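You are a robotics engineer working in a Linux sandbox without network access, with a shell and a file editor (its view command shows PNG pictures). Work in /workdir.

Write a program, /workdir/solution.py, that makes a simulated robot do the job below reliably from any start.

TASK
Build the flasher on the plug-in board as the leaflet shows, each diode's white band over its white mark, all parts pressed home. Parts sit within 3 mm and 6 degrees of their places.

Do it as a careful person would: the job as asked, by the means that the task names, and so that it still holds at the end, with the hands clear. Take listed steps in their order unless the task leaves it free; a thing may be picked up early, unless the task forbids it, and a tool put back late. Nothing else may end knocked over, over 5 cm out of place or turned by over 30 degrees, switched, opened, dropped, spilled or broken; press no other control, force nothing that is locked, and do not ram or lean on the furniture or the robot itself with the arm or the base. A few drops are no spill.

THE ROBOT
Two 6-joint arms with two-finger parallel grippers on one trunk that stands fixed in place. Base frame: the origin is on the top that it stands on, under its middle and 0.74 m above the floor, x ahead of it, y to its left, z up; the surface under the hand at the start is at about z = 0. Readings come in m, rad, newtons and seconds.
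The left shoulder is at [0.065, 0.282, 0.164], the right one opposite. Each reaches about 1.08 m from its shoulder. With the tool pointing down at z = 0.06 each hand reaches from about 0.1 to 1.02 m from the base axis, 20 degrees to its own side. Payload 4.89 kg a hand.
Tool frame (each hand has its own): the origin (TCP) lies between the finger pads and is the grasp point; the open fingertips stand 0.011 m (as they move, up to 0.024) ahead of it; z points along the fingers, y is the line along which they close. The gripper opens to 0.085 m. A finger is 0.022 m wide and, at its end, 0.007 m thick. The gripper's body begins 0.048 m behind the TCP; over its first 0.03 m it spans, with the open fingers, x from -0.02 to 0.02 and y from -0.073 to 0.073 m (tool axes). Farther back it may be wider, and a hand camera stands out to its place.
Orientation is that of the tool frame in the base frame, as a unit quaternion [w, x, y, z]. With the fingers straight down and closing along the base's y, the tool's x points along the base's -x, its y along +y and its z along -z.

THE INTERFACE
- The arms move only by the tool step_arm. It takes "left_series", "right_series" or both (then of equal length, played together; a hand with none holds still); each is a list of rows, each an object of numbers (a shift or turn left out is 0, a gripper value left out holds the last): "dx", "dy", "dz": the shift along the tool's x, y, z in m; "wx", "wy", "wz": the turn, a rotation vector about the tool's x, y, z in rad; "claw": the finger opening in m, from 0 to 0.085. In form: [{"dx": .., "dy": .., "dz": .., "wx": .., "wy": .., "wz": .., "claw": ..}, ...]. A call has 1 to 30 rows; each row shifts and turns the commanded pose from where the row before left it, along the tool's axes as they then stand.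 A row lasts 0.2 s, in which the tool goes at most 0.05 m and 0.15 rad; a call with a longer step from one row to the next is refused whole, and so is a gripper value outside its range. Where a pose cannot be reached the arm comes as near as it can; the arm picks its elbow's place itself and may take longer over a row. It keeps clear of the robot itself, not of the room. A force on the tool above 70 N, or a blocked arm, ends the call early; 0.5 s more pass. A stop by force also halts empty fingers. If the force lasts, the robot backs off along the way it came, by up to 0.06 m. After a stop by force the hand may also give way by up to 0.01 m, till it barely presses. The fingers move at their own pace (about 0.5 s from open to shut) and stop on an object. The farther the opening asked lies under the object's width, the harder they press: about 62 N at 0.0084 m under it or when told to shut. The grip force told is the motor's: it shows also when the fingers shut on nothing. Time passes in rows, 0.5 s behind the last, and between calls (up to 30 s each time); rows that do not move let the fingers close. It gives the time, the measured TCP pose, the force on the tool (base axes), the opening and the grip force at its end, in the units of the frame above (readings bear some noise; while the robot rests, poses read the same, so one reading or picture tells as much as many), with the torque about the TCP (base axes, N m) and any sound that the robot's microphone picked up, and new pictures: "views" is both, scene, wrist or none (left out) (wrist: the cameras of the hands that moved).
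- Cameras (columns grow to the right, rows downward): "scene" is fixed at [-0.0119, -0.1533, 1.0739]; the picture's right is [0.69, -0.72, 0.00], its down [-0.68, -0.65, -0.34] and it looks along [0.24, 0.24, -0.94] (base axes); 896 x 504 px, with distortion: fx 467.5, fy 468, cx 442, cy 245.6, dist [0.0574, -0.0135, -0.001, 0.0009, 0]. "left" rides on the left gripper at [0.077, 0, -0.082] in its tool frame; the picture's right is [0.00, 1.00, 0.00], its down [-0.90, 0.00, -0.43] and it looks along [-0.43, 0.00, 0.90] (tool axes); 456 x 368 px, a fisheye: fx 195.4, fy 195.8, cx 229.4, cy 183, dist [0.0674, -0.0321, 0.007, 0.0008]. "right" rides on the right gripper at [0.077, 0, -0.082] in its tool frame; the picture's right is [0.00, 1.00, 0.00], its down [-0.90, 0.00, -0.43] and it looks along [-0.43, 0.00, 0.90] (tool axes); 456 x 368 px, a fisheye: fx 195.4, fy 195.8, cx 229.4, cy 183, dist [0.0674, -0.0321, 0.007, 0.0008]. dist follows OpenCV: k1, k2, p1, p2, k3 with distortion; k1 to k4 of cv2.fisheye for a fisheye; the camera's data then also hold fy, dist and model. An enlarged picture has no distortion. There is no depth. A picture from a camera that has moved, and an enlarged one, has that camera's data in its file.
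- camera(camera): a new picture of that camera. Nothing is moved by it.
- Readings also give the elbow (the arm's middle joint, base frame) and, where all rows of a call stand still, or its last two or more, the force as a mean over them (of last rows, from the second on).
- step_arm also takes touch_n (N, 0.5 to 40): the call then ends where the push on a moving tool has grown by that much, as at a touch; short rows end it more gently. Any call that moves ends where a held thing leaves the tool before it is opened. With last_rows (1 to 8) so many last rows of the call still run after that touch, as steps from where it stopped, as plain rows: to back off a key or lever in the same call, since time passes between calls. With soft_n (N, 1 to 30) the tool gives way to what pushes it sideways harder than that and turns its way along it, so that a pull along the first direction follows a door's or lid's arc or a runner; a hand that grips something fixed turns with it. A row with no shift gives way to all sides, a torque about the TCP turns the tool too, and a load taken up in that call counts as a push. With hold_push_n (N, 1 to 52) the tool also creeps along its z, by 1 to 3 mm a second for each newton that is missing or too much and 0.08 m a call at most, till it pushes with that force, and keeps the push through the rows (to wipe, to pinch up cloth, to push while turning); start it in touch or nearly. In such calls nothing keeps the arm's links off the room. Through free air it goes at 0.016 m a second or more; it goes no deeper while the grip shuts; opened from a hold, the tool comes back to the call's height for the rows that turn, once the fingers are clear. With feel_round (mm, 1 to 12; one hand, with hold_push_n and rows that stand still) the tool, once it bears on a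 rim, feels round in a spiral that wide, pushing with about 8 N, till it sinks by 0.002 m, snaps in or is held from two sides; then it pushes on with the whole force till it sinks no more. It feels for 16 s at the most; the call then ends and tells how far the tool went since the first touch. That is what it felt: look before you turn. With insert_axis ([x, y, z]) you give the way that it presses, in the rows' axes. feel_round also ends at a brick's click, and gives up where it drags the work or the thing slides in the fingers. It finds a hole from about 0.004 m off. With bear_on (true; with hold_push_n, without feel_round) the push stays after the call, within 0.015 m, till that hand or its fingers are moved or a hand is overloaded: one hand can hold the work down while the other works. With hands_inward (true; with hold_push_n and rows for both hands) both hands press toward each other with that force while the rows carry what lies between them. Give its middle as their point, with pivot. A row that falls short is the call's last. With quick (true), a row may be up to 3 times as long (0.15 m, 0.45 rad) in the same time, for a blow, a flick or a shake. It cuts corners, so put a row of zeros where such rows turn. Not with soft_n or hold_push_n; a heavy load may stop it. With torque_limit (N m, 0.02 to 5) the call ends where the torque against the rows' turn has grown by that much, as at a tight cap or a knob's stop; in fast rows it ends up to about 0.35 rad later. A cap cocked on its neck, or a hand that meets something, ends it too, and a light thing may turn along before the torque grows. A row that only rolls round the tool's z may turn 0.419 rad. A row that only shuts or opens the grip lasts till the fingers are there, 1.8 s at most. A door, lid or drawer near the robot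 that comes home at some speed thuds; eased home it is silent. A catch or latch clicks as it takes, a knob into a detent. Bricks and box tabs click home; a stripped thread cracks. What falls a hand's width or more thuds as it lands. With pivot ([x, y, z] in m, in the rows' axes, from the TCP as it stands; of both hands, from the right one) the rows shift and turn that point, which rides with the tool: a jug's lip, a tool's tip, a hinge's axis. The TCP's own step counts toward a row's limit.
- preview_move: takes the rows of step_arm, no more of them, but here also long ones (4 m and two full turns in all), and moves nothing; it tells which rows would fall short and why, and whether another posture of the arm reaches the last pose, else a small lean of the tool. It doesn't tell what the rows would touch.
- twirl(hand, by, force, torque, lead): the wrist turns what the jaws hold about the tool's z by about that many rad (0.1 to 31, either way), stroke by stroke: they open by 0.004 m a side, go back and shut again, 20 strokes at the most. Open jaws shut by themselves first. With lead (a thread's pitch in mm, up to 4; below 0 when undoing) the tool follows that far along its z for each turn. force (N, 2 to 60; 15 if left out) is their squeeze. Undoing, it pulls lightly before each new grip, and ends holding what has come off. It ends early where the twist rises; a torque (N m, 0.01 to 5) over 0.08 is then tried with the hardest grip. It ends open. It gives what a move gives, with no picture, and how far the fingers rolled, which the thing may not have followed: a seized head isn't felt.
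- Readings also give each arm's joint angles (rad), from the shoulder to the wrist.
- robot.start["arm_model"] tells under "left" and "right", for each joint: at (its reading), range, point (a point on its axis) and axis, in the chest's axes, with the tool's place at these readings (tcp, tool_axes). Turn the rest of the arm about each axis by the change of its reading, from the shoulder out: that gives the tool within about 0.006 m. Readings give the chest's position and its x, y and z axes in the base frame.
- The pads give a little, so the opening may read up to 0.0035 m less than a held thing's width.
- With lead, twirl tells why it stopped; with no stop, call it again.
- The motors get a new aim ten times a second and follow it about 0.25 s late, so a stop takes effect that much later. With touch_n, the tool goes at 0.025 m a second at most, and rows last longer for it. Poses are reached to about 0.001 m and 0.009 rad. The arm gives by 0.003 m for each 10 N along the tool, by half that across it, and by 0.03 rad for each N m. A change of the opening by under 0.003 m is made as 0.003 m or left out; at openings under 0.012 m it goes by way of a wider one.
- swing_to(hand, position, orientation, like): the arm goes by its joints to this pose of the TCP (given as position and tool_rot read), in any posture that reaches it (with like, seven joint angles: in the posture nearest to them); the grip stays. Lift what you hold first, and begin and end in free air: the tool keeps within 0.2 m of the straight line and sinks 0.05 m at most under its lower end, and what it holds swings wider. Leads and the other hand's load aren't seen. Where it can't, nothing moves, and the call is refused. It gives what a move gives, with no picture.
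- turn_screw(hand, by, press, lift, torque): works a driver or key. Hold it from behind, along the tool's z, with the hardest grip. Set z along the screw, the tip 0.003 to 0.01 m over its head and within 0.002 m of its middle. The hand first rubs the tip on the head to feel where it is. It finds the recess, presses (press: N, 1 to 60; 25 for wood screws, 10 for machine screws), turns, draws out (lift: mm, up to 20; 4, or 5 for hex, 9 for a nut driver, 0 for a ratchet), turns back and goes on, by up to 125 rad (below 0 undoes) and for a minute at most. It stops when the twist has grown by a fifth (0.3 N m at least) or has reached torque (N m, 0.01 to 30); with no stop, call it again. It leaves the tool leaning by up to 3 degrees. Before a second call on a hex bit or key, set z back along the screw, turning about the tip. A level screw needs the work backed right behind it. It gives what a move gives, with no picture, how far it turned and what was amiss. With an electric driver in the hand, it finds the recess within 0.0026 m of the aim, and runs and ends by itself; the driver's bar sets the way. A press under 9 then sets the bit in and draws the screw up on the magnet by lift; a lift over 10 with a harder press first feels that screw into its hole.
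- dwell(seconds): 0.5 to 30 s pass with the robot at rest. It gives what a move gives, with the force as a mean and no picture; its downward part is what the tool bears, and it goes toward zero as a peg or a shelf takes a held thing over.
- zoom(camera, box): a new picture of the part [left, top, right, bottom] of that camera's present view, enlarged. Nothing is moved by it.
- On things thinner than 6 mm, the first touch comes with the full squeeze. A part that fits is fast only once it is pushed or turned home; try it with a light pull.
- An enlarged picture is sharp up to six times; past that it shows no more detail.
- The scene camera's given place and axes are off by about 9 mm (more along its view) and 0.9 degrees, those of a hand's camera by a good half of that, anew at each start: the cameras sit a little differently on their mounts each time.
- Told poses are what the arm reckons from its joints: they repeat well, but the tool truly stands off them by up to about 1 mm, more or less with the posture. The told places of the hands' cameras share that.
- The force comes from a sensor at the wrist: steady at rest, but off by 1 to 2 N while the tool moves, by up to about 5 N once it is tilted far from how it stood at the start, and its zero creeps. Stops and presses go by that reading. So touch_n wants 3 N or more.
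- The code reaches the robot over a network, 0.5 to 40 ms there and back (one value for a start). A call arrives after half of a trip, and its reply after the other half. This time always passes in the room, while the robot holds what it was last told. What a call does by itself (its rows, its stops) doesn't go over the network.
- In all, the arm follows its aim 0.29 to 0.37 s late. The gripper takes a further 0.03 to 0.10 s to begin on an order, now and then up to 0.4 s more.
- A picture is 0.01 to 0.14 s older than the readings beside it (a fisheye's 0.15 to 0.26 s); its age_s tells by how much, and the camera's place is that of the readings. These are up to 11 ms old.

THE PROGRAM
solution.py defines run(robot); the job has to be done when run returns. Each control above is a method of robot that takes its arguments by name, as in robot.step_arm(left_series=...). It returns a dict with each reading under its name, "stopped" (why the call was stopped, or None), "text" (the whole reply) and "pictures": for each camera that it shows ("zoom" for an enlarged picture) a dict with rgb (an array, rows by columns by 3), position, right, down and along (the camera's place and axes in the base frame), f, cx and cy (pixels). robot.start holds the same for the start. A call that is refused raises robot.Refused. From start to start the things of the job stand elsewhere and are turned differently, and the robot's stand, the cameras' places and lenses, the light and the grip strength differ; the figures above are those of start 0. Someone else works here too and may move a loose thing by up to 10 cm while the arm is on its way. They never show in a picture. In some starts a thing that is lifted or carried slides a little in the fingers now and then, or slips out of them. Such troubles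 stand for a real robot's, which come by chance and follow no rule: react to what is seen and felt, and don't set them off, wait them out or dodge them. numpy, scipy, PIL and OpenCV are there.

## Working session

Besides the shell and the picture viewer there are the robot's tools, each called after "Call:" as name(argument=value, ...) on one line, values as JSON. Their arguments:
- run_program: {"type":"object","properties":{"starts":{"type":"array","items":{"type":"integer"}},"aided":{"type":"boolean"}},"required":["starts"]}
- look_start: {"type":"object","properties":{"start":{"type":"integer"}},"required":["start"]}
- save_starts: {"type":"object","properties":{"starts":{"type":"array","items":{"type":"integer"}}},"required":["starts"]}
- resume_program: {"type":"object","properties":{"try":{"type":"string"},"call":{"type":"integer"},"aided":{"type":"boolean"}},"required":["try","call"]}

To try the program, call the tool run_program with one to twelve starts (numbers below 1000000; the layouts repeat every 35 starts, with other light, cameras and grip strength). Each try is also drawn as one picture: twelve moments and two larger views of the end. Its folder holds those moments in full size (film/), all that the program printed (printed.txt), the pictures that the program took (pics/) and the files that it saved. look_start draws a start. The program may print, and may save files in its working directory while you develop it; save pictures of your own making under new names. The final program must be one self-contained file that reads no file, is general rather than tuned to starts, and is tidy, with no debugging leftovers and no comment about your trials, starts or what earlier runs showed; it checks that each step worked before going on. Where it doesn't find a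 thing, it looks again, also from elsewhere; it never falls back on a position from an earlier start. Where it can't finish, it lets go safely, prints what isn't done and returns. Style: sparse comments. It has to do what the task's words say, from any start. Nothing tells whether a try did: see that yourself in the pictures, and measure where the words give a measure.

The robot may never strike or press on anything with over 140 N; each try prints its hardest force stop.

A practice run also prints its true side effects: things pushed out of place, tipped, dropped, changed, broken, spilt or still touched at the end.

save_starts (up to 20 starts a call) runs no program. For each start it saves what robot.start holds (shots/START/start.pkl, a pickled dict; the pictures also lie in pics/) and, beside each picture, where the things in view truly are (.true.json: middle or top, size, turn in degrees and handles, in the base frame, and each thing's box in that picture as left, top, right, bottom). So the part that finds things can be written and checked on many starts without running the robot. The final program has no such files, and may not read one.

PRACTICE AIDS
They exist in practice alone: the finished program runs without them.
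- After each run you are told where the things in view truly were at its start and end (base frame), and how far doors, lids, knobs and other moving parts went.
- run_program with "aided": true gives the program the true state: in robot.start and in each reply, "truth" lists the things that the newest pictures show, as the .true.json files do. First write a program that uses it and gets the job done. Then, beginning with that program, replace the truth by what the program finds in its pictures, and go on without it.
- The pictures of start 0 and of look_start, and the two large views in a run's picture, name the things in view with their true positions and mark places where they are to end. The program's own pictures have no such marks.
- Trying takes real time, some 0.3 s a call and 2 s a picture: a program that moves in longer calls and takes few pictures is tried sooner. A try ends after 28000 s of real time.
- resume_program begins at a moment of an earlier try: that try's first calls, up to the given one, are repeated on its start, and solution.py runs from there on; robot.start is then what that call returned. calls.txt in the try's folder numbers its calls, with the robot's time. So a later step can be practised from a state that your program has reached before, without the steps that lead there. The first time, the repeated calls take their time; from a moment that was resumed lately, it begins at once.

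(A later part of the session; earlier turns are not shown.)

Call:
run_program(starts=[153,154,155,156,157,158,159,160,161,162,163,164])

```text
start 153: the program ran to its end; ended at 978 s after 605 calls; force stops 0; side effects: none; picture: runs/049_start153/film.png
truly, at the start (base frame, m): white link plug middle [0.252, 0.429, 0.009], turned 64.0 degrees; beige resistor middle [0.487, 0.09, 0.009], turned 82.0 degrees; red diode middle [0.172, 0.033, 0.009], turned -83.0 degrees; orange capacitor middle [0.419, 0.407, 0.009], turned 97.0 degrees; blue resistor middle [0.076, 0.067, 0.009], turned 85.0 degrees; white link plug middle [0.182, 0.264, 0.009], turned -47.0 degrees; black transistor middle [0.348, 0.21, 0.018], turned 54.0 degrees; orange capacitor middle [0.058, -0.147, 0.009], turned 121.0 degrees; blue resistor middle [0.154, -0.054, 0.009], turned -109.0 degrees; green diode middle [0.242, -0.328, 0.009], turned 172.0 degrees; white link plug middle [0.39, -0.313, 0.009], turned -165.0 degrees; beige resistor middle [0.232, -0.123, 0.009], turned 96.0 degrees; black transistor middle [0.436, -0.123, 0.015], turned -14.0 degrees; flasher leaflet middle [0.636, -0.011, 0.133], turned -86.0 degrees; parts holder middle [0.33, -0.21, 0.01], turned -90.0 degrees; parts holder middle [0.33, 0.29, 0.01], turned -90.0 degrees
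truly, at the end (base frame, m): white link plug middle [0.234, -0.008, 0.028], turned -90.0 degrees; beige resistor middle [0.398, 0.14, 0.028], turned 90.0 degrees; red diode middle [0.348, 0.14, 0.028], turned -90.0 degrees; orange capacitor middle [0.312, -0.022, 0.028], turned 90.0 degrees; blue resistor middle [0.398, 0.005, 0.028], turned 90.0 degrees; white link plug middle [0.234, 0.088, 0.028], turned -90.0 degrees; black transistor middle [0.268, 0.146, 0.028], turned -90.0 degrees; orange capacitor middle [0.312, 0.102, 0.028], turned 90.0 degrees; blue resistor middle [0.398, 0.075, 0.028], turned -90.0 degrees; green diode middle [0.348, -0.06, 0.028], turned -90.0 degrees; white link plug middle [0.284, 0.04, 0.028], turned -90.0 degrees; beige resistor middle [0.398, -0.06, 0.028], turned 90.0 degrees; black transistor middle [0.268, -0.054, 0.028], turned -90.0 degrees; horseshoe core middle [0.43, -0.645, 0.036], turned -86.0 degrees; red coil middle [0.332, -0.67, 0.024], turned -96.0 degrees; thumb nut middle [0.305, -0.58, 0.007], turned -90.0 degrees

start 154: the program ran to its end; ended at 1010 s after 632 calls; force stops 0; side effects: none; picture: runs/049_start154/film.png
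truly, at the start (base frame, m): white link plug middle [0.49, 0.348, 0.009], turned 117.0 degrees; beige resistor middle [0.04, 0.28, 0.009], turned -178.0 degrees; red diode middle [0.264, 0.202, 0.009], turned 95.0 degrees; orange capacitor middle [0.491, 0.091, 0.009], turned 85.0 degrees; blue resistor middle [0.266, 0.424, 0.009], turned 126.0 degrees; white link plug middle [0.349, 0.208, 0.013], turned 37.0 degrees; black transistor middle [0.167, 0.199, 0.015], turned -138.0 degrees; orange capacitor middle [0.08, 0.066, 0.009], turned -177.0 degrees; blue resistor middle [0.502, -0.086, 0.009], turned 49.0 degrees; green diode middle [0.165, 0.114, 0.009], turned 106.0 degrees; white link plug middle [0.402, -0.295, 0.009], turned -86.0 degrees; beige resistor middle [0.112, -0.221, 0.009], turned -70.0 degrees; black transistor middle [0.475, -0.173, 0.016], turned 55.0 degrees; flasher leaflet middle [0.649, 0.004, 0.133], turned -88.0 degrees; parts holder middle [0.337, -0.204, 0.01], turned -91.0 degrees; parts holder middle [0.33, 0.29, 0.01], turned -90.0 degrees
truly, at the end (base frame, m): white link plug middle [0.234, -0.008, 0.028], turned 90.0 degrees; beige resistor middle [0.398, 0.14, 0.028], turned -90.0 degrees; red diode middle [0.348, 0.14, 0.028], turned -90.0 degrees; orange capacitor middle [0.312, 0.102, 0.028], turned 90.0 degrees; blue resistor middle [0.398, 0.005, 0.028], turned 90.0 degrees; white link plug middle [0.234, 0.088, 0.028], turned -90.0 degrees; black transistor middle [0.268, 0.146, 0.028], turned -90.0 degrees; orange capacitor middle [0.312, -0.022, 0.028], turned -90.0 degrees; blue resistor middle [0.398, 0.075, 0.028], turned -90.0 degrees; green diode middle [0.348, -0.06, 0.028], turned -90.0 degrees;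 white link plug middle [0.284, 0.04, 0.028], turned -90.0 degrees; beige resistor middle [0.398, -0.06, 0.028], turned 90.0 degrees; black transistor middle [0.268, -0.054, 0.028], turned -90.0 degrees; horseshoe core middle [0.43, -0.645, 0.036], turned -86.0 degrees; red coil middle [0.332, -0.67, 0.024], turned -96.0 degrees; thumb nut middle [0.305, -0.58, 0.007], turned -90.0 degrees
truly, parts that move: teal kit box lid flap turns from 90 (shut) to 0 (open) degrees: 0 at the start, 0 to 0 on the way, 0 at the end

start 155: the program ran to its end; ended at 1131 s after 645 calls; force stops 0; side effects: none; picture: runs/049_start155/film.png
truly, at the start (base frame, m): beige resistor middle [0.126, 0.051, 0.009], turned -104.0 degrees; red diode middle [0.107, -0.001, 0.009], turned -39.0 degrees; orange capacitor middle [0.269, 0.402, 0.009], turned 149.0 degrees; blue resistor middle [0.571, 0.244, 0.009], turned -81.0 degrees; white link plug middle [0.428, 0.284, 0.009], turned -160.0 degrees; black transistor middle [0.425, 0.21, 0.015], turned 149.0 degrees; orange capacitor middle [0.175, -0.177, 0.009], turned -3.0 degrees; blue resistor middle [0.07, -0.116, 0.009], turned -71.0 degrees; green diode middle [0.28, -0.177, 0.013], turned -85.0 degrees; white link plug middle [0.019, -0.195, 0.009], turned -73.0 degrees; beige resistor middle [0.438, 0.022, 0.009], turned 3.0 degrees; black transistor middle [0.243, -0.369, 0.015], turned 138.0 degrees; flasher leaflet middle [0.564, -0.09, 0.133], turned -101.0 degrees; parts holder middle [0.28, 0.24, 0.01], turned -90.0 degrees; parts holder middle [0.28, -0.26, 0.01], turned -90.0 degrees
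truly, at the end (base frame, m): white link plug middle [0.234, -0.01, 0.028], turned -90.0 degrees; beige resistor middle [0.348, -0.11, 0.028], turned 90.0 degrees; red diode middle [0.298, 0.09, 0.028], turned -90.0 degrees; orange capacitor middle [0.262, -0.072, 0.028], turned 90.0 degrees; blue resistor middle [0.348, -0.045, 0.028], turned 90.0 degrees; white link plug middle [0.184, -0.058, 0.028], turned 90.0 degrees; black transistor middle [0.218, 0.096, 0.028], turned -90.0 degrees; orange capacitor middle [0.262, 0.052, 0.028], turned 90.0 degrees; blue resistor middle [0.348, 0.025, 0.028], turned 90.0 degrees; green diode middle [0.298, -0.11, 0.028], turned -90.0 degrees; white link plug middle [0.184, 0.038, 0.028], turned 90.0 degrees; beige resistor middle [0.348, 0.09, 0.028], turned -90.0 degrees; black transistor middle [0.218, -0.104, 0.028], turned -90.0 degrees; horseshoe core middle [0.38, -0.695, 0.036], turned -86.0 degrees
truly, parts that move: teal kit box lid flap turns from 90 (shut) to 0 (open) degrees: 0 at the start, 0 to 0 on the way, 0 at the end; teal kit box lid turns from 90 (shut) to 0 (open) degrees: 0 at the start, 0 to 0 on the way, 0 at the end

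start 156: the program ran to its end; ended at 1336 s after 765 calls; force stops 0; side effects: none; picture: runs/049_start156/film.png
truly, at the start (base frame, m): white link plug middle [0.234, 0.471, 0.009], turned -8.0 degrees; beige resistor middle [0.5, 0.308, 0.009], turned 46.0 degrees; red diode middle [0.107, 0.224, 0.009], turned 23.0 degrees; orange capacitor middle [0.351, 0.454, 0.009], turned -28.0 degrees; blue resistor middle [0.521, 0.455, 0.009], turned 56.0 degrees; white link plug middle [0.426, 0.25, 0.009], turned 106.0 degrees; black transistor middle [0.309, 0.524, 0.015], turned 120.0 degrees; orange capacitor middle [0.143, 0.079, 0.009], turned 162.0 degrees; blue resistor middle [0.186, -0.03, 0.009], turned 21.0 degrees; green diode middle [0.273, 0.002, 0.028], turned 47.0 degrees; white link plug middle [0.407, -0.078, 0.009], turned -124.0 degrees; beige resistor middle [0.485, 0.075, 0.009], turned 63.0 degrees; black transistor middle [0.492, -0.07, 0.015], turned 65.0 degrees; flasher leaflet middle [0.634, 0.024, 0.133], turned -88.0 degrees; parts holder middle [0.33, 0.34, 0.01], turned -90.0 degrees; parts holder middle [0.33, -0.16, 0.01], turned -90.0 degrees
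truly, at the end (base frame, m): white link plug middle [0.234, 0.042, 0.028], turned -90.0 degrees; beige resistor middle [0.398, -0.01, 0.028], turned 90.0 degrees; red diode middle [0.348, 0.19, 0.028], turned -90.0 degrees; orange capacitor middle [0.312, 0.028, 0.028], turned -90.0 degrees; blue resistor middle [0.398, 0.055, 0.028], turned 90.0 degrees; white link plug middle [0.284, 0.09, 0.028], turned -90.0 degrees; black transistor middle [0.268, -0.004, 0.028], turned -90.0 degrees; orange capacitor middle [0.312, 0.152, 0.028], turned 90.0 degrees; blue resistor middle [0.398, 0.125, 0.028], turned -90.0 degrees; green diode middle [0.348, -0.01, 0.028], turned -90.0 degrees; white link plug middle [0.234, 0.138, 0.028], turned -90.0 degrees; beige resistor middle [0.398, 0.19, 0.028], turned 90.0 degrees; black transistor middle [0.268, 0.196, 0.028], turned -90.0 degrees; horseshoe core middle [0.43, -0.595, 0.036], turned -86.0 degrees; red coil middle [0.332, -0.62, 0.024], turned -96.0 degrees; thumb nut middle [0.305, -0.53, 0.007], turned -90.0 degrees
truly, parts that move: teal kit box lid flap turns from 90 (shut) to 0 (open) degrees: 0 at the start, 0 to 0 on the way, 0 at the end

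start 157: the program ran to its end; ended at 1079 s after 633 calls; force stops 0; side effects: none; picture: runs/049_start157/film.png
truly, at the start (base frame, m): white link plug middle [0.292, 0.371, 0.009], turned 2.0 degrees; beige resistor middle [0.154, 0.109, 0.009], turned -107.0 degrees; red diode middle [0.068, 0.085, 0.009], turned 97.0 degrees; orange capacitor middle [0.487, -0.062, 0.009], turned 131.0 degrees; blue resistor middle [0.089, 0.281, 0.009], turned -37.0 degrees; white link plug middle [0.477, 0.205, 0.009], turned 138.0 degrees; black transistor middle [0.367, 0.418, 0.015], turned 153.0 degrees; orange capacitor middle [0.362, -0.315, 0.009], turned -82.0 degrees; blue resistor middle [0.493, -0.179, 0.009], turned 163.0 degrees; green diode middle [0.168, -0.05, 0.009], turned -121.0 degrees; white link plug middle [0.079, -0.091, 0.009], turned 58.0 degrees; beige resistor middle [0.085, -0.197, 0.009], turned -176.0 degrees; black transistor middle [0.171, 0.037, 0.015], turned 94.0 degrees; parts holder middle [0.33, 0.29, 0.01], turned -90.0 degrees; flasher leaflet middle [0.637, 0.128, 0.133], turned -90.0 degrees; parts holder middle [0.33, -0.21, 0.01], turned -90.0 degrees
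truly, at the end (base frame, m): white link plug middle [0.234, -0.008, 0.028], turned -90.0 degrees; beige resistor middle [0.398, 0.14, 0.028], turned -90.0 degrees; red diode middle [0.348, 0.14, 0.028], turned -90.0 degrees; orange capacitor middle [0.312, -0.022, 0.028], turned 90.0 degrees; blue resistor middle [0.398, 0.075, 0.028], turned -90.0 degrees; white link plug middle [0.284, 0.04, 0.028], turned -90.0 degrees; black transistor middle [0.268, 0.146, 0.028], turned -90.0 degrees; orange capacitor middle [0.312, 0.102, 0.028], turned -90.0 degrees; blue resistor middle [0.398, 0.005, 0.028], turned 90.0 degrees; green diode middle [0.348, -0.06, 0.028], turned -90.0 degrees; white link plug middle [0.234, 0.088, 0.028], turned 90.0 degrees; beige resistor middle [0.398, -0.06, 0.028], turned -90.0 degrees; black transistor middle [0.268, -0.054, 0.028], turned -90.0 degrees; horseshoe core middle [0.43, -0.645, 0.036], turned -86.0 degrees; red coil middle [0.332, -0.67, 0.024], turned -96.0 degrees; thumb nut middle [0.305, -0.58, 0.007], turned -90.0 degrees

start 158: the program ran to its end; ended at 939 s after 576 calls; force stops 0; side effects: none; picture: runs/049_start158/film.png
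truly, at the start (base frame, m): white link plug middle [0.189, 0.274, 0.009], turned -123.0 degrees; beige resistor middle [0.109, -0.068, 0.009], turned 105.0 degrees; red diode middle [0.338, 0.349, 0.009], turned -153.0 degrees; orange capacitor middle [0.411, 0.297, 0.009], turned 107.0 degrees; blue resistor middle [0.23, 0.331, 0.009], turned -4.0 degrees; white link plug middle [0.494, 0.148, 0.009], turned -129.0 degrees; black transistor middle [0.145, 0.179, 0.015], turned -77.0 degrees; orange capacitor middle [0.302, -0.225, 0.013], turned -13.0 degrees; blue resistor middle [0.08, -0.207, 0.009], turned 44.0 degrees; green diode middle [0.349, -0.423, 0.009], turned -28.0 degrees; white link plug middle [0.496, -0.112, 0.009], turned 62.0 degrees; beige resistor middle [0.509, -0.258, 0.009], turned 93.0 degrees; black transistor middle [0.347, -0.339, 0.026], turned -88.0 degrees; flasher leaflet middle [0.658, -0.091, 0.133], turned -88.0 degrees; parts holder middle [0.33, 0.19, 0.01], turned -90.0 degrees; parts holder middle [0.315, -0.309, 0.01], turned -88.0 degrees
truly, at the end (base frame, m): white link plug middle [0.234, -0.012, 0.028], turned 90.0 degrees; beige resistor middle [0.398, -0.16, 0.028], turned -90.0 degrees; red diode middle [0.348, 0.04, 0.028], turned -90.0 degrees; orange capacitor middle [0.312, -0.122, 0.028], turned 90.0 degrees; blue resistor middle [0.398, -0.095, 0.028], turned -90.0 degrees; white link plug middle [0.234, -0.108, 0.028], turned 90.0 degrees; black transistor middle [0.268, 0.046, 0.028], turned -90.0 degrees; orange capacitor middle [0.312, 0.002, 0.028], turned -90.0 degrees; blue resistor middle [0.398, -0.025, 0.028], turned -90.0 degrees; green diode middle [0.348, -0.16, 0.028], turned -90.0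 degrees; white link plug middle [0.284, -0.06, 0.028], turned 90.0 degrees; beige resistor middle [0.398, 0.04, 0.028], turned -90.0 degrees; black transistor middle [0.268, -0.154, 0.028], turned -90.0 degrees; horseshoe core middle [0.43, -0.745, 0.036], turned -86.0 degrees; thumb nut middle [0.305, -0.68, 0.007], turned -90.0 degrees
truly, parts that move: teal kit box left lid wing turns from 90 (shut) to 0 (open) degrees: 0 at the start, 0 to 0 on the way, 0 at the end; teal kit box lid turns from 90 (shut) to 0 (open) degrees: 0 at the start, 0 to 0 on the way, 0 at the end

start 159: the program ran to its end; ended at 1009 s after 620 calls; force stops 0; side effects: none; picture: runs/049_start159/film.png
truly, at the start (base frame, m): white link plug middle [0.279, 0.46, 0.009], turned 44.0 degrees; beige resistor middle [0.506, 0.252, 0.009], turned 60.0 degrees; red diode middle [0.062, 0.251, 0.009], turned 100.0 degrees; orange capacitor middle [0.172, 0.192, 0.009], turned -117.0 degrees; blue resistor middle [0.119, 0.063, 0.009], turned 161.0 degrees; white link plug middle [0.478, 0.168, 0.009], turned 90.0 degrees; black transistor middle [0.188, 0.394, 0.015], turned 144.0 degrees; orange capacitor middle [0.173, -0.073, 0.009], turned -136.0 degrees; blue resistor middle [0.275, -0.123, 0.009], turned 169.0 degrees; green diode middle [0.236, -0.368, 0.009], turned 97.0 degrees; white link plug middle [0.338, -0.313, 0.009], turned -102.0 degrees; beige resistor middle [0.481, 0.044, 0.009], turned 58.0 degrees; black transistor middle [0.028, -0.167, 0.015], turned -102.0 degrees; flasher leaflet middle [0.647, -0.036, 0.133], turned -83.0 degrees; parts holder middle [0.33, -0.21, 0.01], turned -90.0 degrees; parts holder middle [0.33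, 0.29, 0.01], turned -90.0 degrees
truly, at the end (base frame, m): white link plug middle [0.234, -0.008, 0.028], turned 90.0 degrees; beige resistor middle [0.398, -0.06, 0.028], turned 90.0 degrees; red diode middle [0.348, 0.14, 0.028], turned -90.0 degrees; orange capacitor middle [0.312, 0.102, 0.028], turned 90.0 degrees; blue resistor middle [0.398, 0.075, 0.028], turned -90.0 degrees; white link plug middle [0.234, 0.088, 0.028], turned 90.0 degrees; black transistor middle [0.268, 0.146, 0.028], turned -90.0 degrees; orange capacitor middle [0.312, -0.022, 0.028], turned 90.0 degrees; blue resistor middle [0.398, 0.005, 0.028], turned -90.0 degrees; green diode middle [0.348, -0.06, 0.028], turned -90.0 degrees; white link plug middle [0.284, 0.04, 0.028], turned -90.0 degrees; beige resistor middle [0.398, 0.14, 0.028], turned 90.0 degrees; black transistor middle [0.268, -0.054, 0.028], turned -90.0 degrees; horseshoe core middle [0.43, -0.645, 0.036], turned -86.0 degrees; red coil middle [0.332, -0.67, 0.024], turned -96.0 degrees; thumb nut middle [0.305, -0.58, 0.007], turned -90.0 degrees
truly, parts that move: teal kit box left lid wing turns from 90 (shut) to 0 (open) degrees: 0 at the start, 0 to 0 on the way, 0 at the end; teal kit box lid flap turns from 90 (shut) to 0 (open) degrees: 0 at the start, 0 to 0 on the way, 0 at the end

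start 160: the program ran to its end; ended at 1177 s after 761 calls; force stops 0; side effects: none; picture: runs/049_start160/film.png
truly, at the start (base frame, m): white link plug middle [0.313, 0.38, 0.009], turned -141.0 degrees; beige resistor middle [0.136, 0.157, 0.009], turned 23.0 degrees; red diode middle [0.461, 0.22, 0.009], turned -7.0 degrees; orange capacitor middle [0.196, 0.159, 0.021], turned 75.0 degrees; blue resistor middle [-0.076, 0.159, 0.009], turned -86.0 degrees; white link plug middle [0.058, 0.211, 0.009], turned -98.0 degrees; black transistor middle [0.301, 0.155, 0.015], turned -24.0 degrees; orange capacitor middle [0.078, 0.014, 0.009], turned 108.0 degrees; blue resistor middle [0.36, -0.168, 0.009], turned 111.0 degrees; green diode middle [0.064, -0.089, 0.009], turned -64.0 degrees; beige resistor middle [0.22, -0.402, 0.009], turned 116.0 degrees; black transistor middle [0.083, -0.205, 0.015], turned 23.0 degrees; flasher leaflet middle [0.527, -0.1, 0.133], turned -93.0 degrees
truly, at the end (base frame, m): white link plug middle [0.184, -0.01, 0.028], turned 90.0 degrees; beige resistor middle [0.298, -0.11, 0.028], turned -90.0 degrees; red diode middle [0.248, 0.09, 0.028], turned -90.0 degrees; orange capacitor middle [0.212, 0.052, 0.028], turned 90.0 degrees; blue resistor middle [0.298, 0.025, 0.028], turned 90.0 degrees; white link plug middle [0.134, -0.058, 0.028], turned 90.0 degrees; black transistor middle [0.168, -0.104, 0.028], turned -90.0 degrees; orange capacitor middle [0.212, -0.072, 0.028], turned 90.0 degrees; blue resistor middle [0.298, -0.045, 0.028], turned 90.0 degrees; green diode middle [0.248, -0.11, 0.028], turned -90.0 degrees; white link plug middle [0.134, 0.038, 0.028], turned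 90.0 degrees; beige resistor middle [0.298, 0.09, 0.028], turned -90.0 degrees; black transistor middle [0.168, 0.096, 0.028], turned -90.0 degrees; horseshoe core middle [0.33, -0.695, 0.036], turned -86.0 degrees
truly, parts that move: teal kit box lid flap turns from 90 (shut) to 0 (open) degrees: 0 at the start, 0 to 0 on the way, 0 at the end; teal kit box left lid wing turns from 90 (shut) to 0 (open) degrees: 0 at the start, 0 to 0 on the way, 0 at the end; teal kit box lid turns from 90 (shut) to 0 (open) degrees: 0 at the start, 0 to 0 on the way, 0 at the end

start 161: the program ran to its end; ended at 1009 s after 609 calls; force stops 0; side effects: none; picture: runs/049_start161/film.png
truly, at the start (base frame, m): white link plug middle [0.309, 0.368, 0.009], turned -92.0 degrees; beige resistor middle [0.151, 0.034, 0.009], turned -156.0 degrees; red diode middle [0.482, 0.062, 0.009], turned 173.0 degrees; orange capacitor middle [0.137, 0.243, 0.009], turned -117.0 degrees; blue resistor middle [0.203, 0.156, 0.009], turned -105.0 degrees; white link plug middle [0.525, 0.322, 0.009], turned -20.0 degrees; black transistor middle [0.112, 0.164, 0.015], turned 113.0 degrees; orange capacitor middle [0.141, -0.059, 0.009], turned 91.0 degrees; blue resistor middle [0.074, -0.279, 0.009], turned -134.0 degrees; green diode middle [0.481, -0.228, 0.009], turned -79.0 degrees; white link plug middle [0.127, -0.155, 0.009], turned -139.0 degrees; beige resistor middle [0.47, -0.009, 0.009], turned -90.0 degrees; black transistor middle [0.485, -0.175, 0.015], turned -42.0 degrees; flasher leaflet middle [0.635, -0.081, 0.133], turned -93.0 degrees; parts holder middle [0.33, -0.26, 0.01], turned -90.0 degrees
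truly, at the end (base frame, m): white link plug middle [0.234, -0.058, 0.028], turned 90.0 degrees; beige resistor middle [0.398, 0.09, 0.028], turned -90.0 degrees; red diode middle [0.348, 0.09, 0.028], turned -90.0 degrees; orange capacitor middle [0.312, -0.072, 0.028], turned -90.0 degrees; blue resistor middle [0.398, -0.045, 0.028], turned 90.0 degrees; white link plug middle [0.284, -0.01, 0.028], turned -90.0 degrees; black transistor middle [0.268, 0.096, 0.028], turned -90.0 degrees; orange capacitor middle [0.312, 0.052, 0.028], turned -90.0 degrees; blue resistor middle [0.398, 0.025, 0.028], turned 90.0 degrees; green diode middle [0.348, -0.11, 0.028], turned -90.0 degrees; white link plug middle [0.234, 0.038, 0.028], turned -90.0 degrees; beige resistor middle [0.398, -0.11, 0.028], turned 90.0 degrees; black transistor middle [0.268, -0.104, 0.028], turned -90.0 degrees; horseshoe core middle [0.43, -0.695, 0.036], turned -86.0 degrees; thumb nut middle [0.305, -0.63, 0.007], turned -90.0 degrees; red coil middle [0.332, -0.72, 0.024], turned -96.0 degrees
truly, parts that move: teal kit box lid turns from 90 (shut) to 0 (open) degrees: 0 at the start, 0 to 0 on the way, 0 at the end; teal kit box lid flap turns from 90 (shut) to 0 (open) degrees: 0 at the start, 0 to 0 on the way, 0 at the end; teal kit box right lid wing turns from 90 (shut) to 0 (open) degrees: 0 at the start, 0 to 0 on the way, 0 at the end

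start 162: the program ran to its end; ended at 1052 s after 640 calls; force stops 0; side effects: none; picture: runs/049_start162/film.png
truly, at the start (base frame, m): white link plug middle [0.158, 0.009, 0.009], turned -34.0 degrees; beige resistor middle [0.245, 0.419, 0.009], turned -108.0 degrees; red diode middle [0.362, 0.415, 0.009], turned -111.0 degrees; orange capacitor middle [0.37, 0.208, 0.019], turned 36.0 degrees; blue resistor middle [0.483, 0.208, 0.009], turned 12.0 degrees; white link plug middle [0.056, 0.26, 0.009], turned 83.0 degrees; black transistor middle [0.485, -0.006, 0.015], turned -48.0 degrees; orange capacitor middle [0.488, -0.185, 0.009], turned -130.0 degrees; blue resistor middle [0.255, -0.13, 0.009], turned 62.0 degrees; green diode middle [0.363, -0.341, 0.009], turned 128.0 degrees; white link plug middle [0.457, -0.12, 0.009], turned -134.0 degrees; beige resistor middle [0.076, -0.236, 0.009], turned -2.0 degrees; black transistor middle [0.223, -0.331, 0.015], turned -61.0 degrees; flasher leaflet middle [0.642, 0.023, 0.133], turned -89.0 degrees; horseshoe core middle [0.43, -0.645, 0.036], turned -86.0 degrees; thumb nut middle [0.305, -0.58, 0.007], turned -90.0 degrees
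truly, at the end (base frame, m): white link plug middle [0.284, 0.04, 0.028], turned -90.0 degrees; beige resistor middle [0.398, 0.14, 0.028], turned 90.0 degrees; red diode middle [0.348, 0.14, 0.028], turned -90.0 degrees; orange capacitor middle [0.312, -0.022, 0.028], turned -90.0 degrees; blue resistor middle [0.398, 0.005, 0.028], turned 90.0 degrees; white link plug middle [0.234, 0.088, 0.028], turned 90.0 degrees; black transistor middle [0.268, -0.054, 0.028], turned -90.0 degrees; orange capacitor middle [0.312, 0.102, 0.028], turned -90.0 degrees; blue resistor middle [0.398, 0.075, 0.028], turned -90.0 degrees; green diode middle [0.348, -0.06, 0.028], turned -90.0 degrees; white link plug middle [0.234, -0.008, 0.028], turned -90.0 degrees; beige resistor middle [0.398, -0.06, 0.028], turned 90.0 degrees; black transistor middle [0.268, 0.146, 0.028], turned -90.0 degrees; horseshoe core middle [0.43, -0.645, 0.036], turned -86.0 degrees; red coil middle [0.332, -0.67, 0.024], turned -96.0 degrees; thumb nut middle [0.305, -0.58, 0.007], turned -90.0 degrees

start 163: the program ran to its end; ended at 1179 s after 708 calls; force stops 0; side effects: none; picture: runs/049_start163/film.png
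truly, at the start (base frame, m): white link plug middle [0.372, 0.297, 0.009], turned -77.0 degrees; beige resistor middle [0.294, 0.104, 0.016], turned 0.0 degrees; red diode middle [0.105, -0.004, 0.009], turned 5.0 degrees; orange capacitor middle [0.33, 0.101, 0.009], turned 180.0 degrees; blue resistor middle [0.255, 0.331, 0.009], turned 35.0 degrees; white link plug middle [0.398, 0.107, 0.009], turned -90.0 degrees; black transistor middle [0.442, 0.073, 0.015], turned -173.0 degrees; orange capacitor middle [0.117, -0.193, 0.009], turned -82.0 degrees; blue resistor middle [0.051, -0.218, 0.009], turned -89.0 degrees; green diode middle [0.099, -0.103, 0.009], turned -146.0 degrees; white link plug middle [0.441, -0.182, 0.009], turned -74.0 degrees; beige resistor middle [0.355, -0.22, 0.009], turned -26.0 degrees; black transistor middle [0.303, -0.223, 0.016], turned -25.0 degrees; flasher leaflet middle [0.585, -0.062, 0.133], turned -91.0 degrees; parts holder middle [0.28, 0.19, 0.01], turned -90.0 degrees; parts holder middle [0.28, -0.31, 0.01], turned -90.0 degrees
truly, at the end (base frame, m): white link plug middle [0.234, -0.06, 0.028], turned -90.0 degrees; beige resistor middle [0.348, -0.16, 0.028], turned -90.0 degrees; red diode middle [0.298, 0.04, 0.028], turned -90.0 degrees; orange capacitor middle [0.262, -0.122, 0.028], turned -90.0 degrees; blue resistor middle [0.348, -0.095, 0.028], turned 90.0 degrees; white link plug middle [0.184, -0.108, 0.028], turned -90.0 degrees; black transistor middle [0.218, 0.046, 0.028], turned -90.0 degrees; orange capacitor middle [0.262, 0.002, 0.028], turned -90.0 degrees; blue resistor middle [0.348, -0.025, 0.028], turned 90.0 degrees; green diode middle [0.298, -0.16, 0.028], turned -90.0 degrees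; white link plug middle [0.184, -0.012, 0.028], turned -90.0 degrees; beige resistor middle [0.348, 0.04, 0.028], turned -90.0 degrees; black transistor middle [0.218, -0.154, 0.028], turned -90.0 degrees; horseshoe core middle [0.38, -0.745, 0.036], turned -86.0 degrees
truly, parts that move: teal kit box lid flap turns from 90 (shut) to 0 (open) degrees: 0 at the start, 0 to 0 on the way, 0 at the end

start 164: the program ran to its end; ended at 1004 s after 623 calls; force stops 0; side effects: none; picture: runs/049_start164/film.png
truly, at the start (base frame, m): white link plug middle [0.281, 0.203, 0.009], turned 84.0 degrees; beige resistor middle [0.541, 0.292, 0.009], turned -79.0 degrees; orange capacitor middle [0.196, 0.133, 0.009], turned 0.0 degrees; blue resistor middle [0.499, 0.026, 0.009], turned 122.0 degrees; white link plug middle [0.239, 0.204, 0.009], turned 89.0 degrees; black transistor middle [0.35, 0.199, 0.016], turned -2.0 degrees; orange capacitor middle [0.094, -0.083, 0.009], turned 176.0 degrees; blue resistor middle [0.502, -0.088, 0.009], turned -90.0 degrees; green diode middle [0.384, -0.126, 0.009], turned -94.0 degrees; white link plug middle [0.185, -0.214, 0.009], turned -128.0 degrees; beige resistor middle [0.469, -0.359, 0.009], turned -76.0 degrees; black transistor middle [0.496, -0.169, 0.015], turned 48.0 degrees; flasher leaflet middle [0.652, 0.01, 0.133], turned -94.0 degrees; parts holder middle [0.33, -0.21, 0.01], turned -90.0 degrees; parts holder middle [0.33, 0.29, 0.01], turned -90.0 degrees
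truly, at the end (base frame, m): white link plug middle [0.234, 0.088, 0.028], turned 90.0 degrees; beige resistor middle [0.398, 0.14, 0.028], turned -90.0 degrees; red diode middle [0.348, 0.14, 0.028], turned -90.0 degrees; orange capacitor middle [0.312, 0.102, 0.028], turned 90.0 degrees; blue resistor middle [0.398, 0.075, 0.028], turned -90.0 degrees; white link plug middle [0.284, 0.04, 0.028], turned -90.0 degrees; black transistor middle [0.268, 0.146, 0.028], turned -90.0 degrees; orange capacitor middle [0.312, -0.022, 0.028], turned -90.0 degrees; blue resistor middle [0.398, 0.005, 0.028], turned -90.0 degrees; green diode middle [0.348, -0.06, 0.028], turned -90.0 degrees; white link plug middle [0.234, -0.008, 0.028], turned -90.0 degrees; beige resistor middle [0.398, -0.06, 0.028], turned -90.0 degrees; black transistor middle [0.268, -0.054, 0.028], turned -90.0 degrees; horseshoe core middle [0.43, -0.645, 0.036], turned -86.0 degrees; red coil middle [0.332, -0.67, 0.024], turned -96.0 degrees; thumb nut middle [0.305, -0.58, 0.007], turned -90.0 degrees
truly, parts that move: teal kit box left lid wing turns from 90 (shut) to 0 (open) degrees: 0 at the start, 0 to 0 on the way, 0 at the end; teal kit box lid flap turns from 90 (shut) to 0 (open) degrees: 0 at the start, 0 to 0 on the way, 0 at the end
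```

```bash
cd /workdir; for d in runs/049_start*; do echo "$d: $(wc -c < $d/printed.txt) bytes printed"; cat $d/printed.txt; done; ls runs/049_start156 runs/049_start156/film; cmp solution.py v/final_047.py && echo same
```

```text
runs/049_start153: 0 bytes printed
runs/049_start154: 0 bytes printed
runs/049_start155: 0 bytes printed
runs/049_start156: 0 bytes printed
runs/049_start157: 0 bytes printed
runs/049_start158: 0 bytes printed
runs/049_start159: 0 bytes printed
runs/049_start160: 0 bytes printed
runs/049_start161: 0 bytes printed
runs/049_start162: 0 bytes printed
runs/049_start163: 0 bytes printed
runs/049_start164: 0 bytes printed
runs/049_start156:
calls.txt
film
film.png
pics
printed.txt
solution.py

runs/049_start156/film:
00_0s.png
01_40s.png
02_84s.png
03_155s.png
04_217s.png
05_308s.png
06_441s.png
07_624s.png
08_869s.png
09_1021s.png
10_1203s.png
11_1336s.png
same
```

View /workdir/runs/049_start156/film.png

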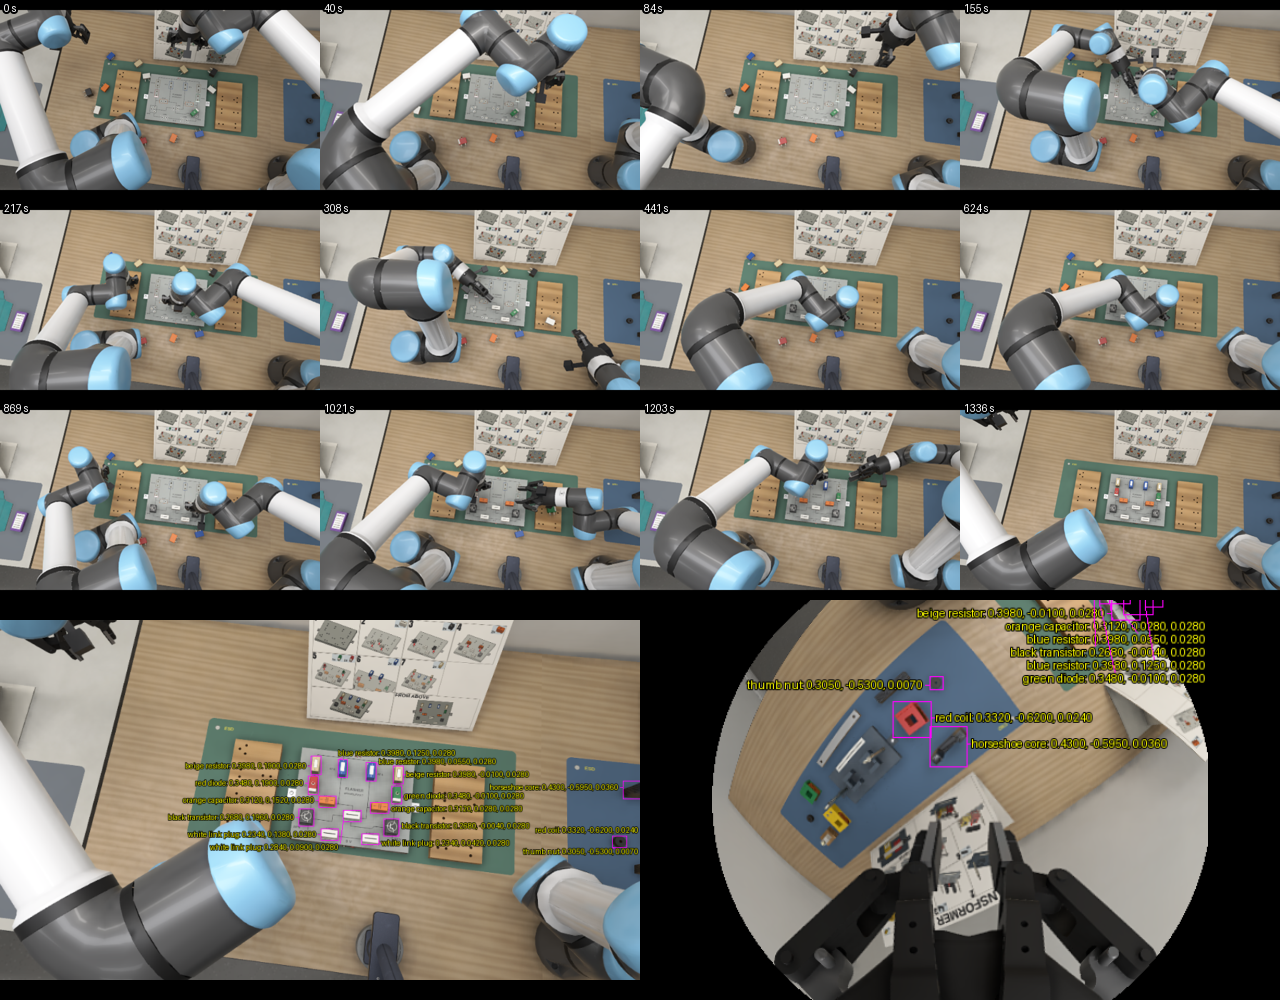

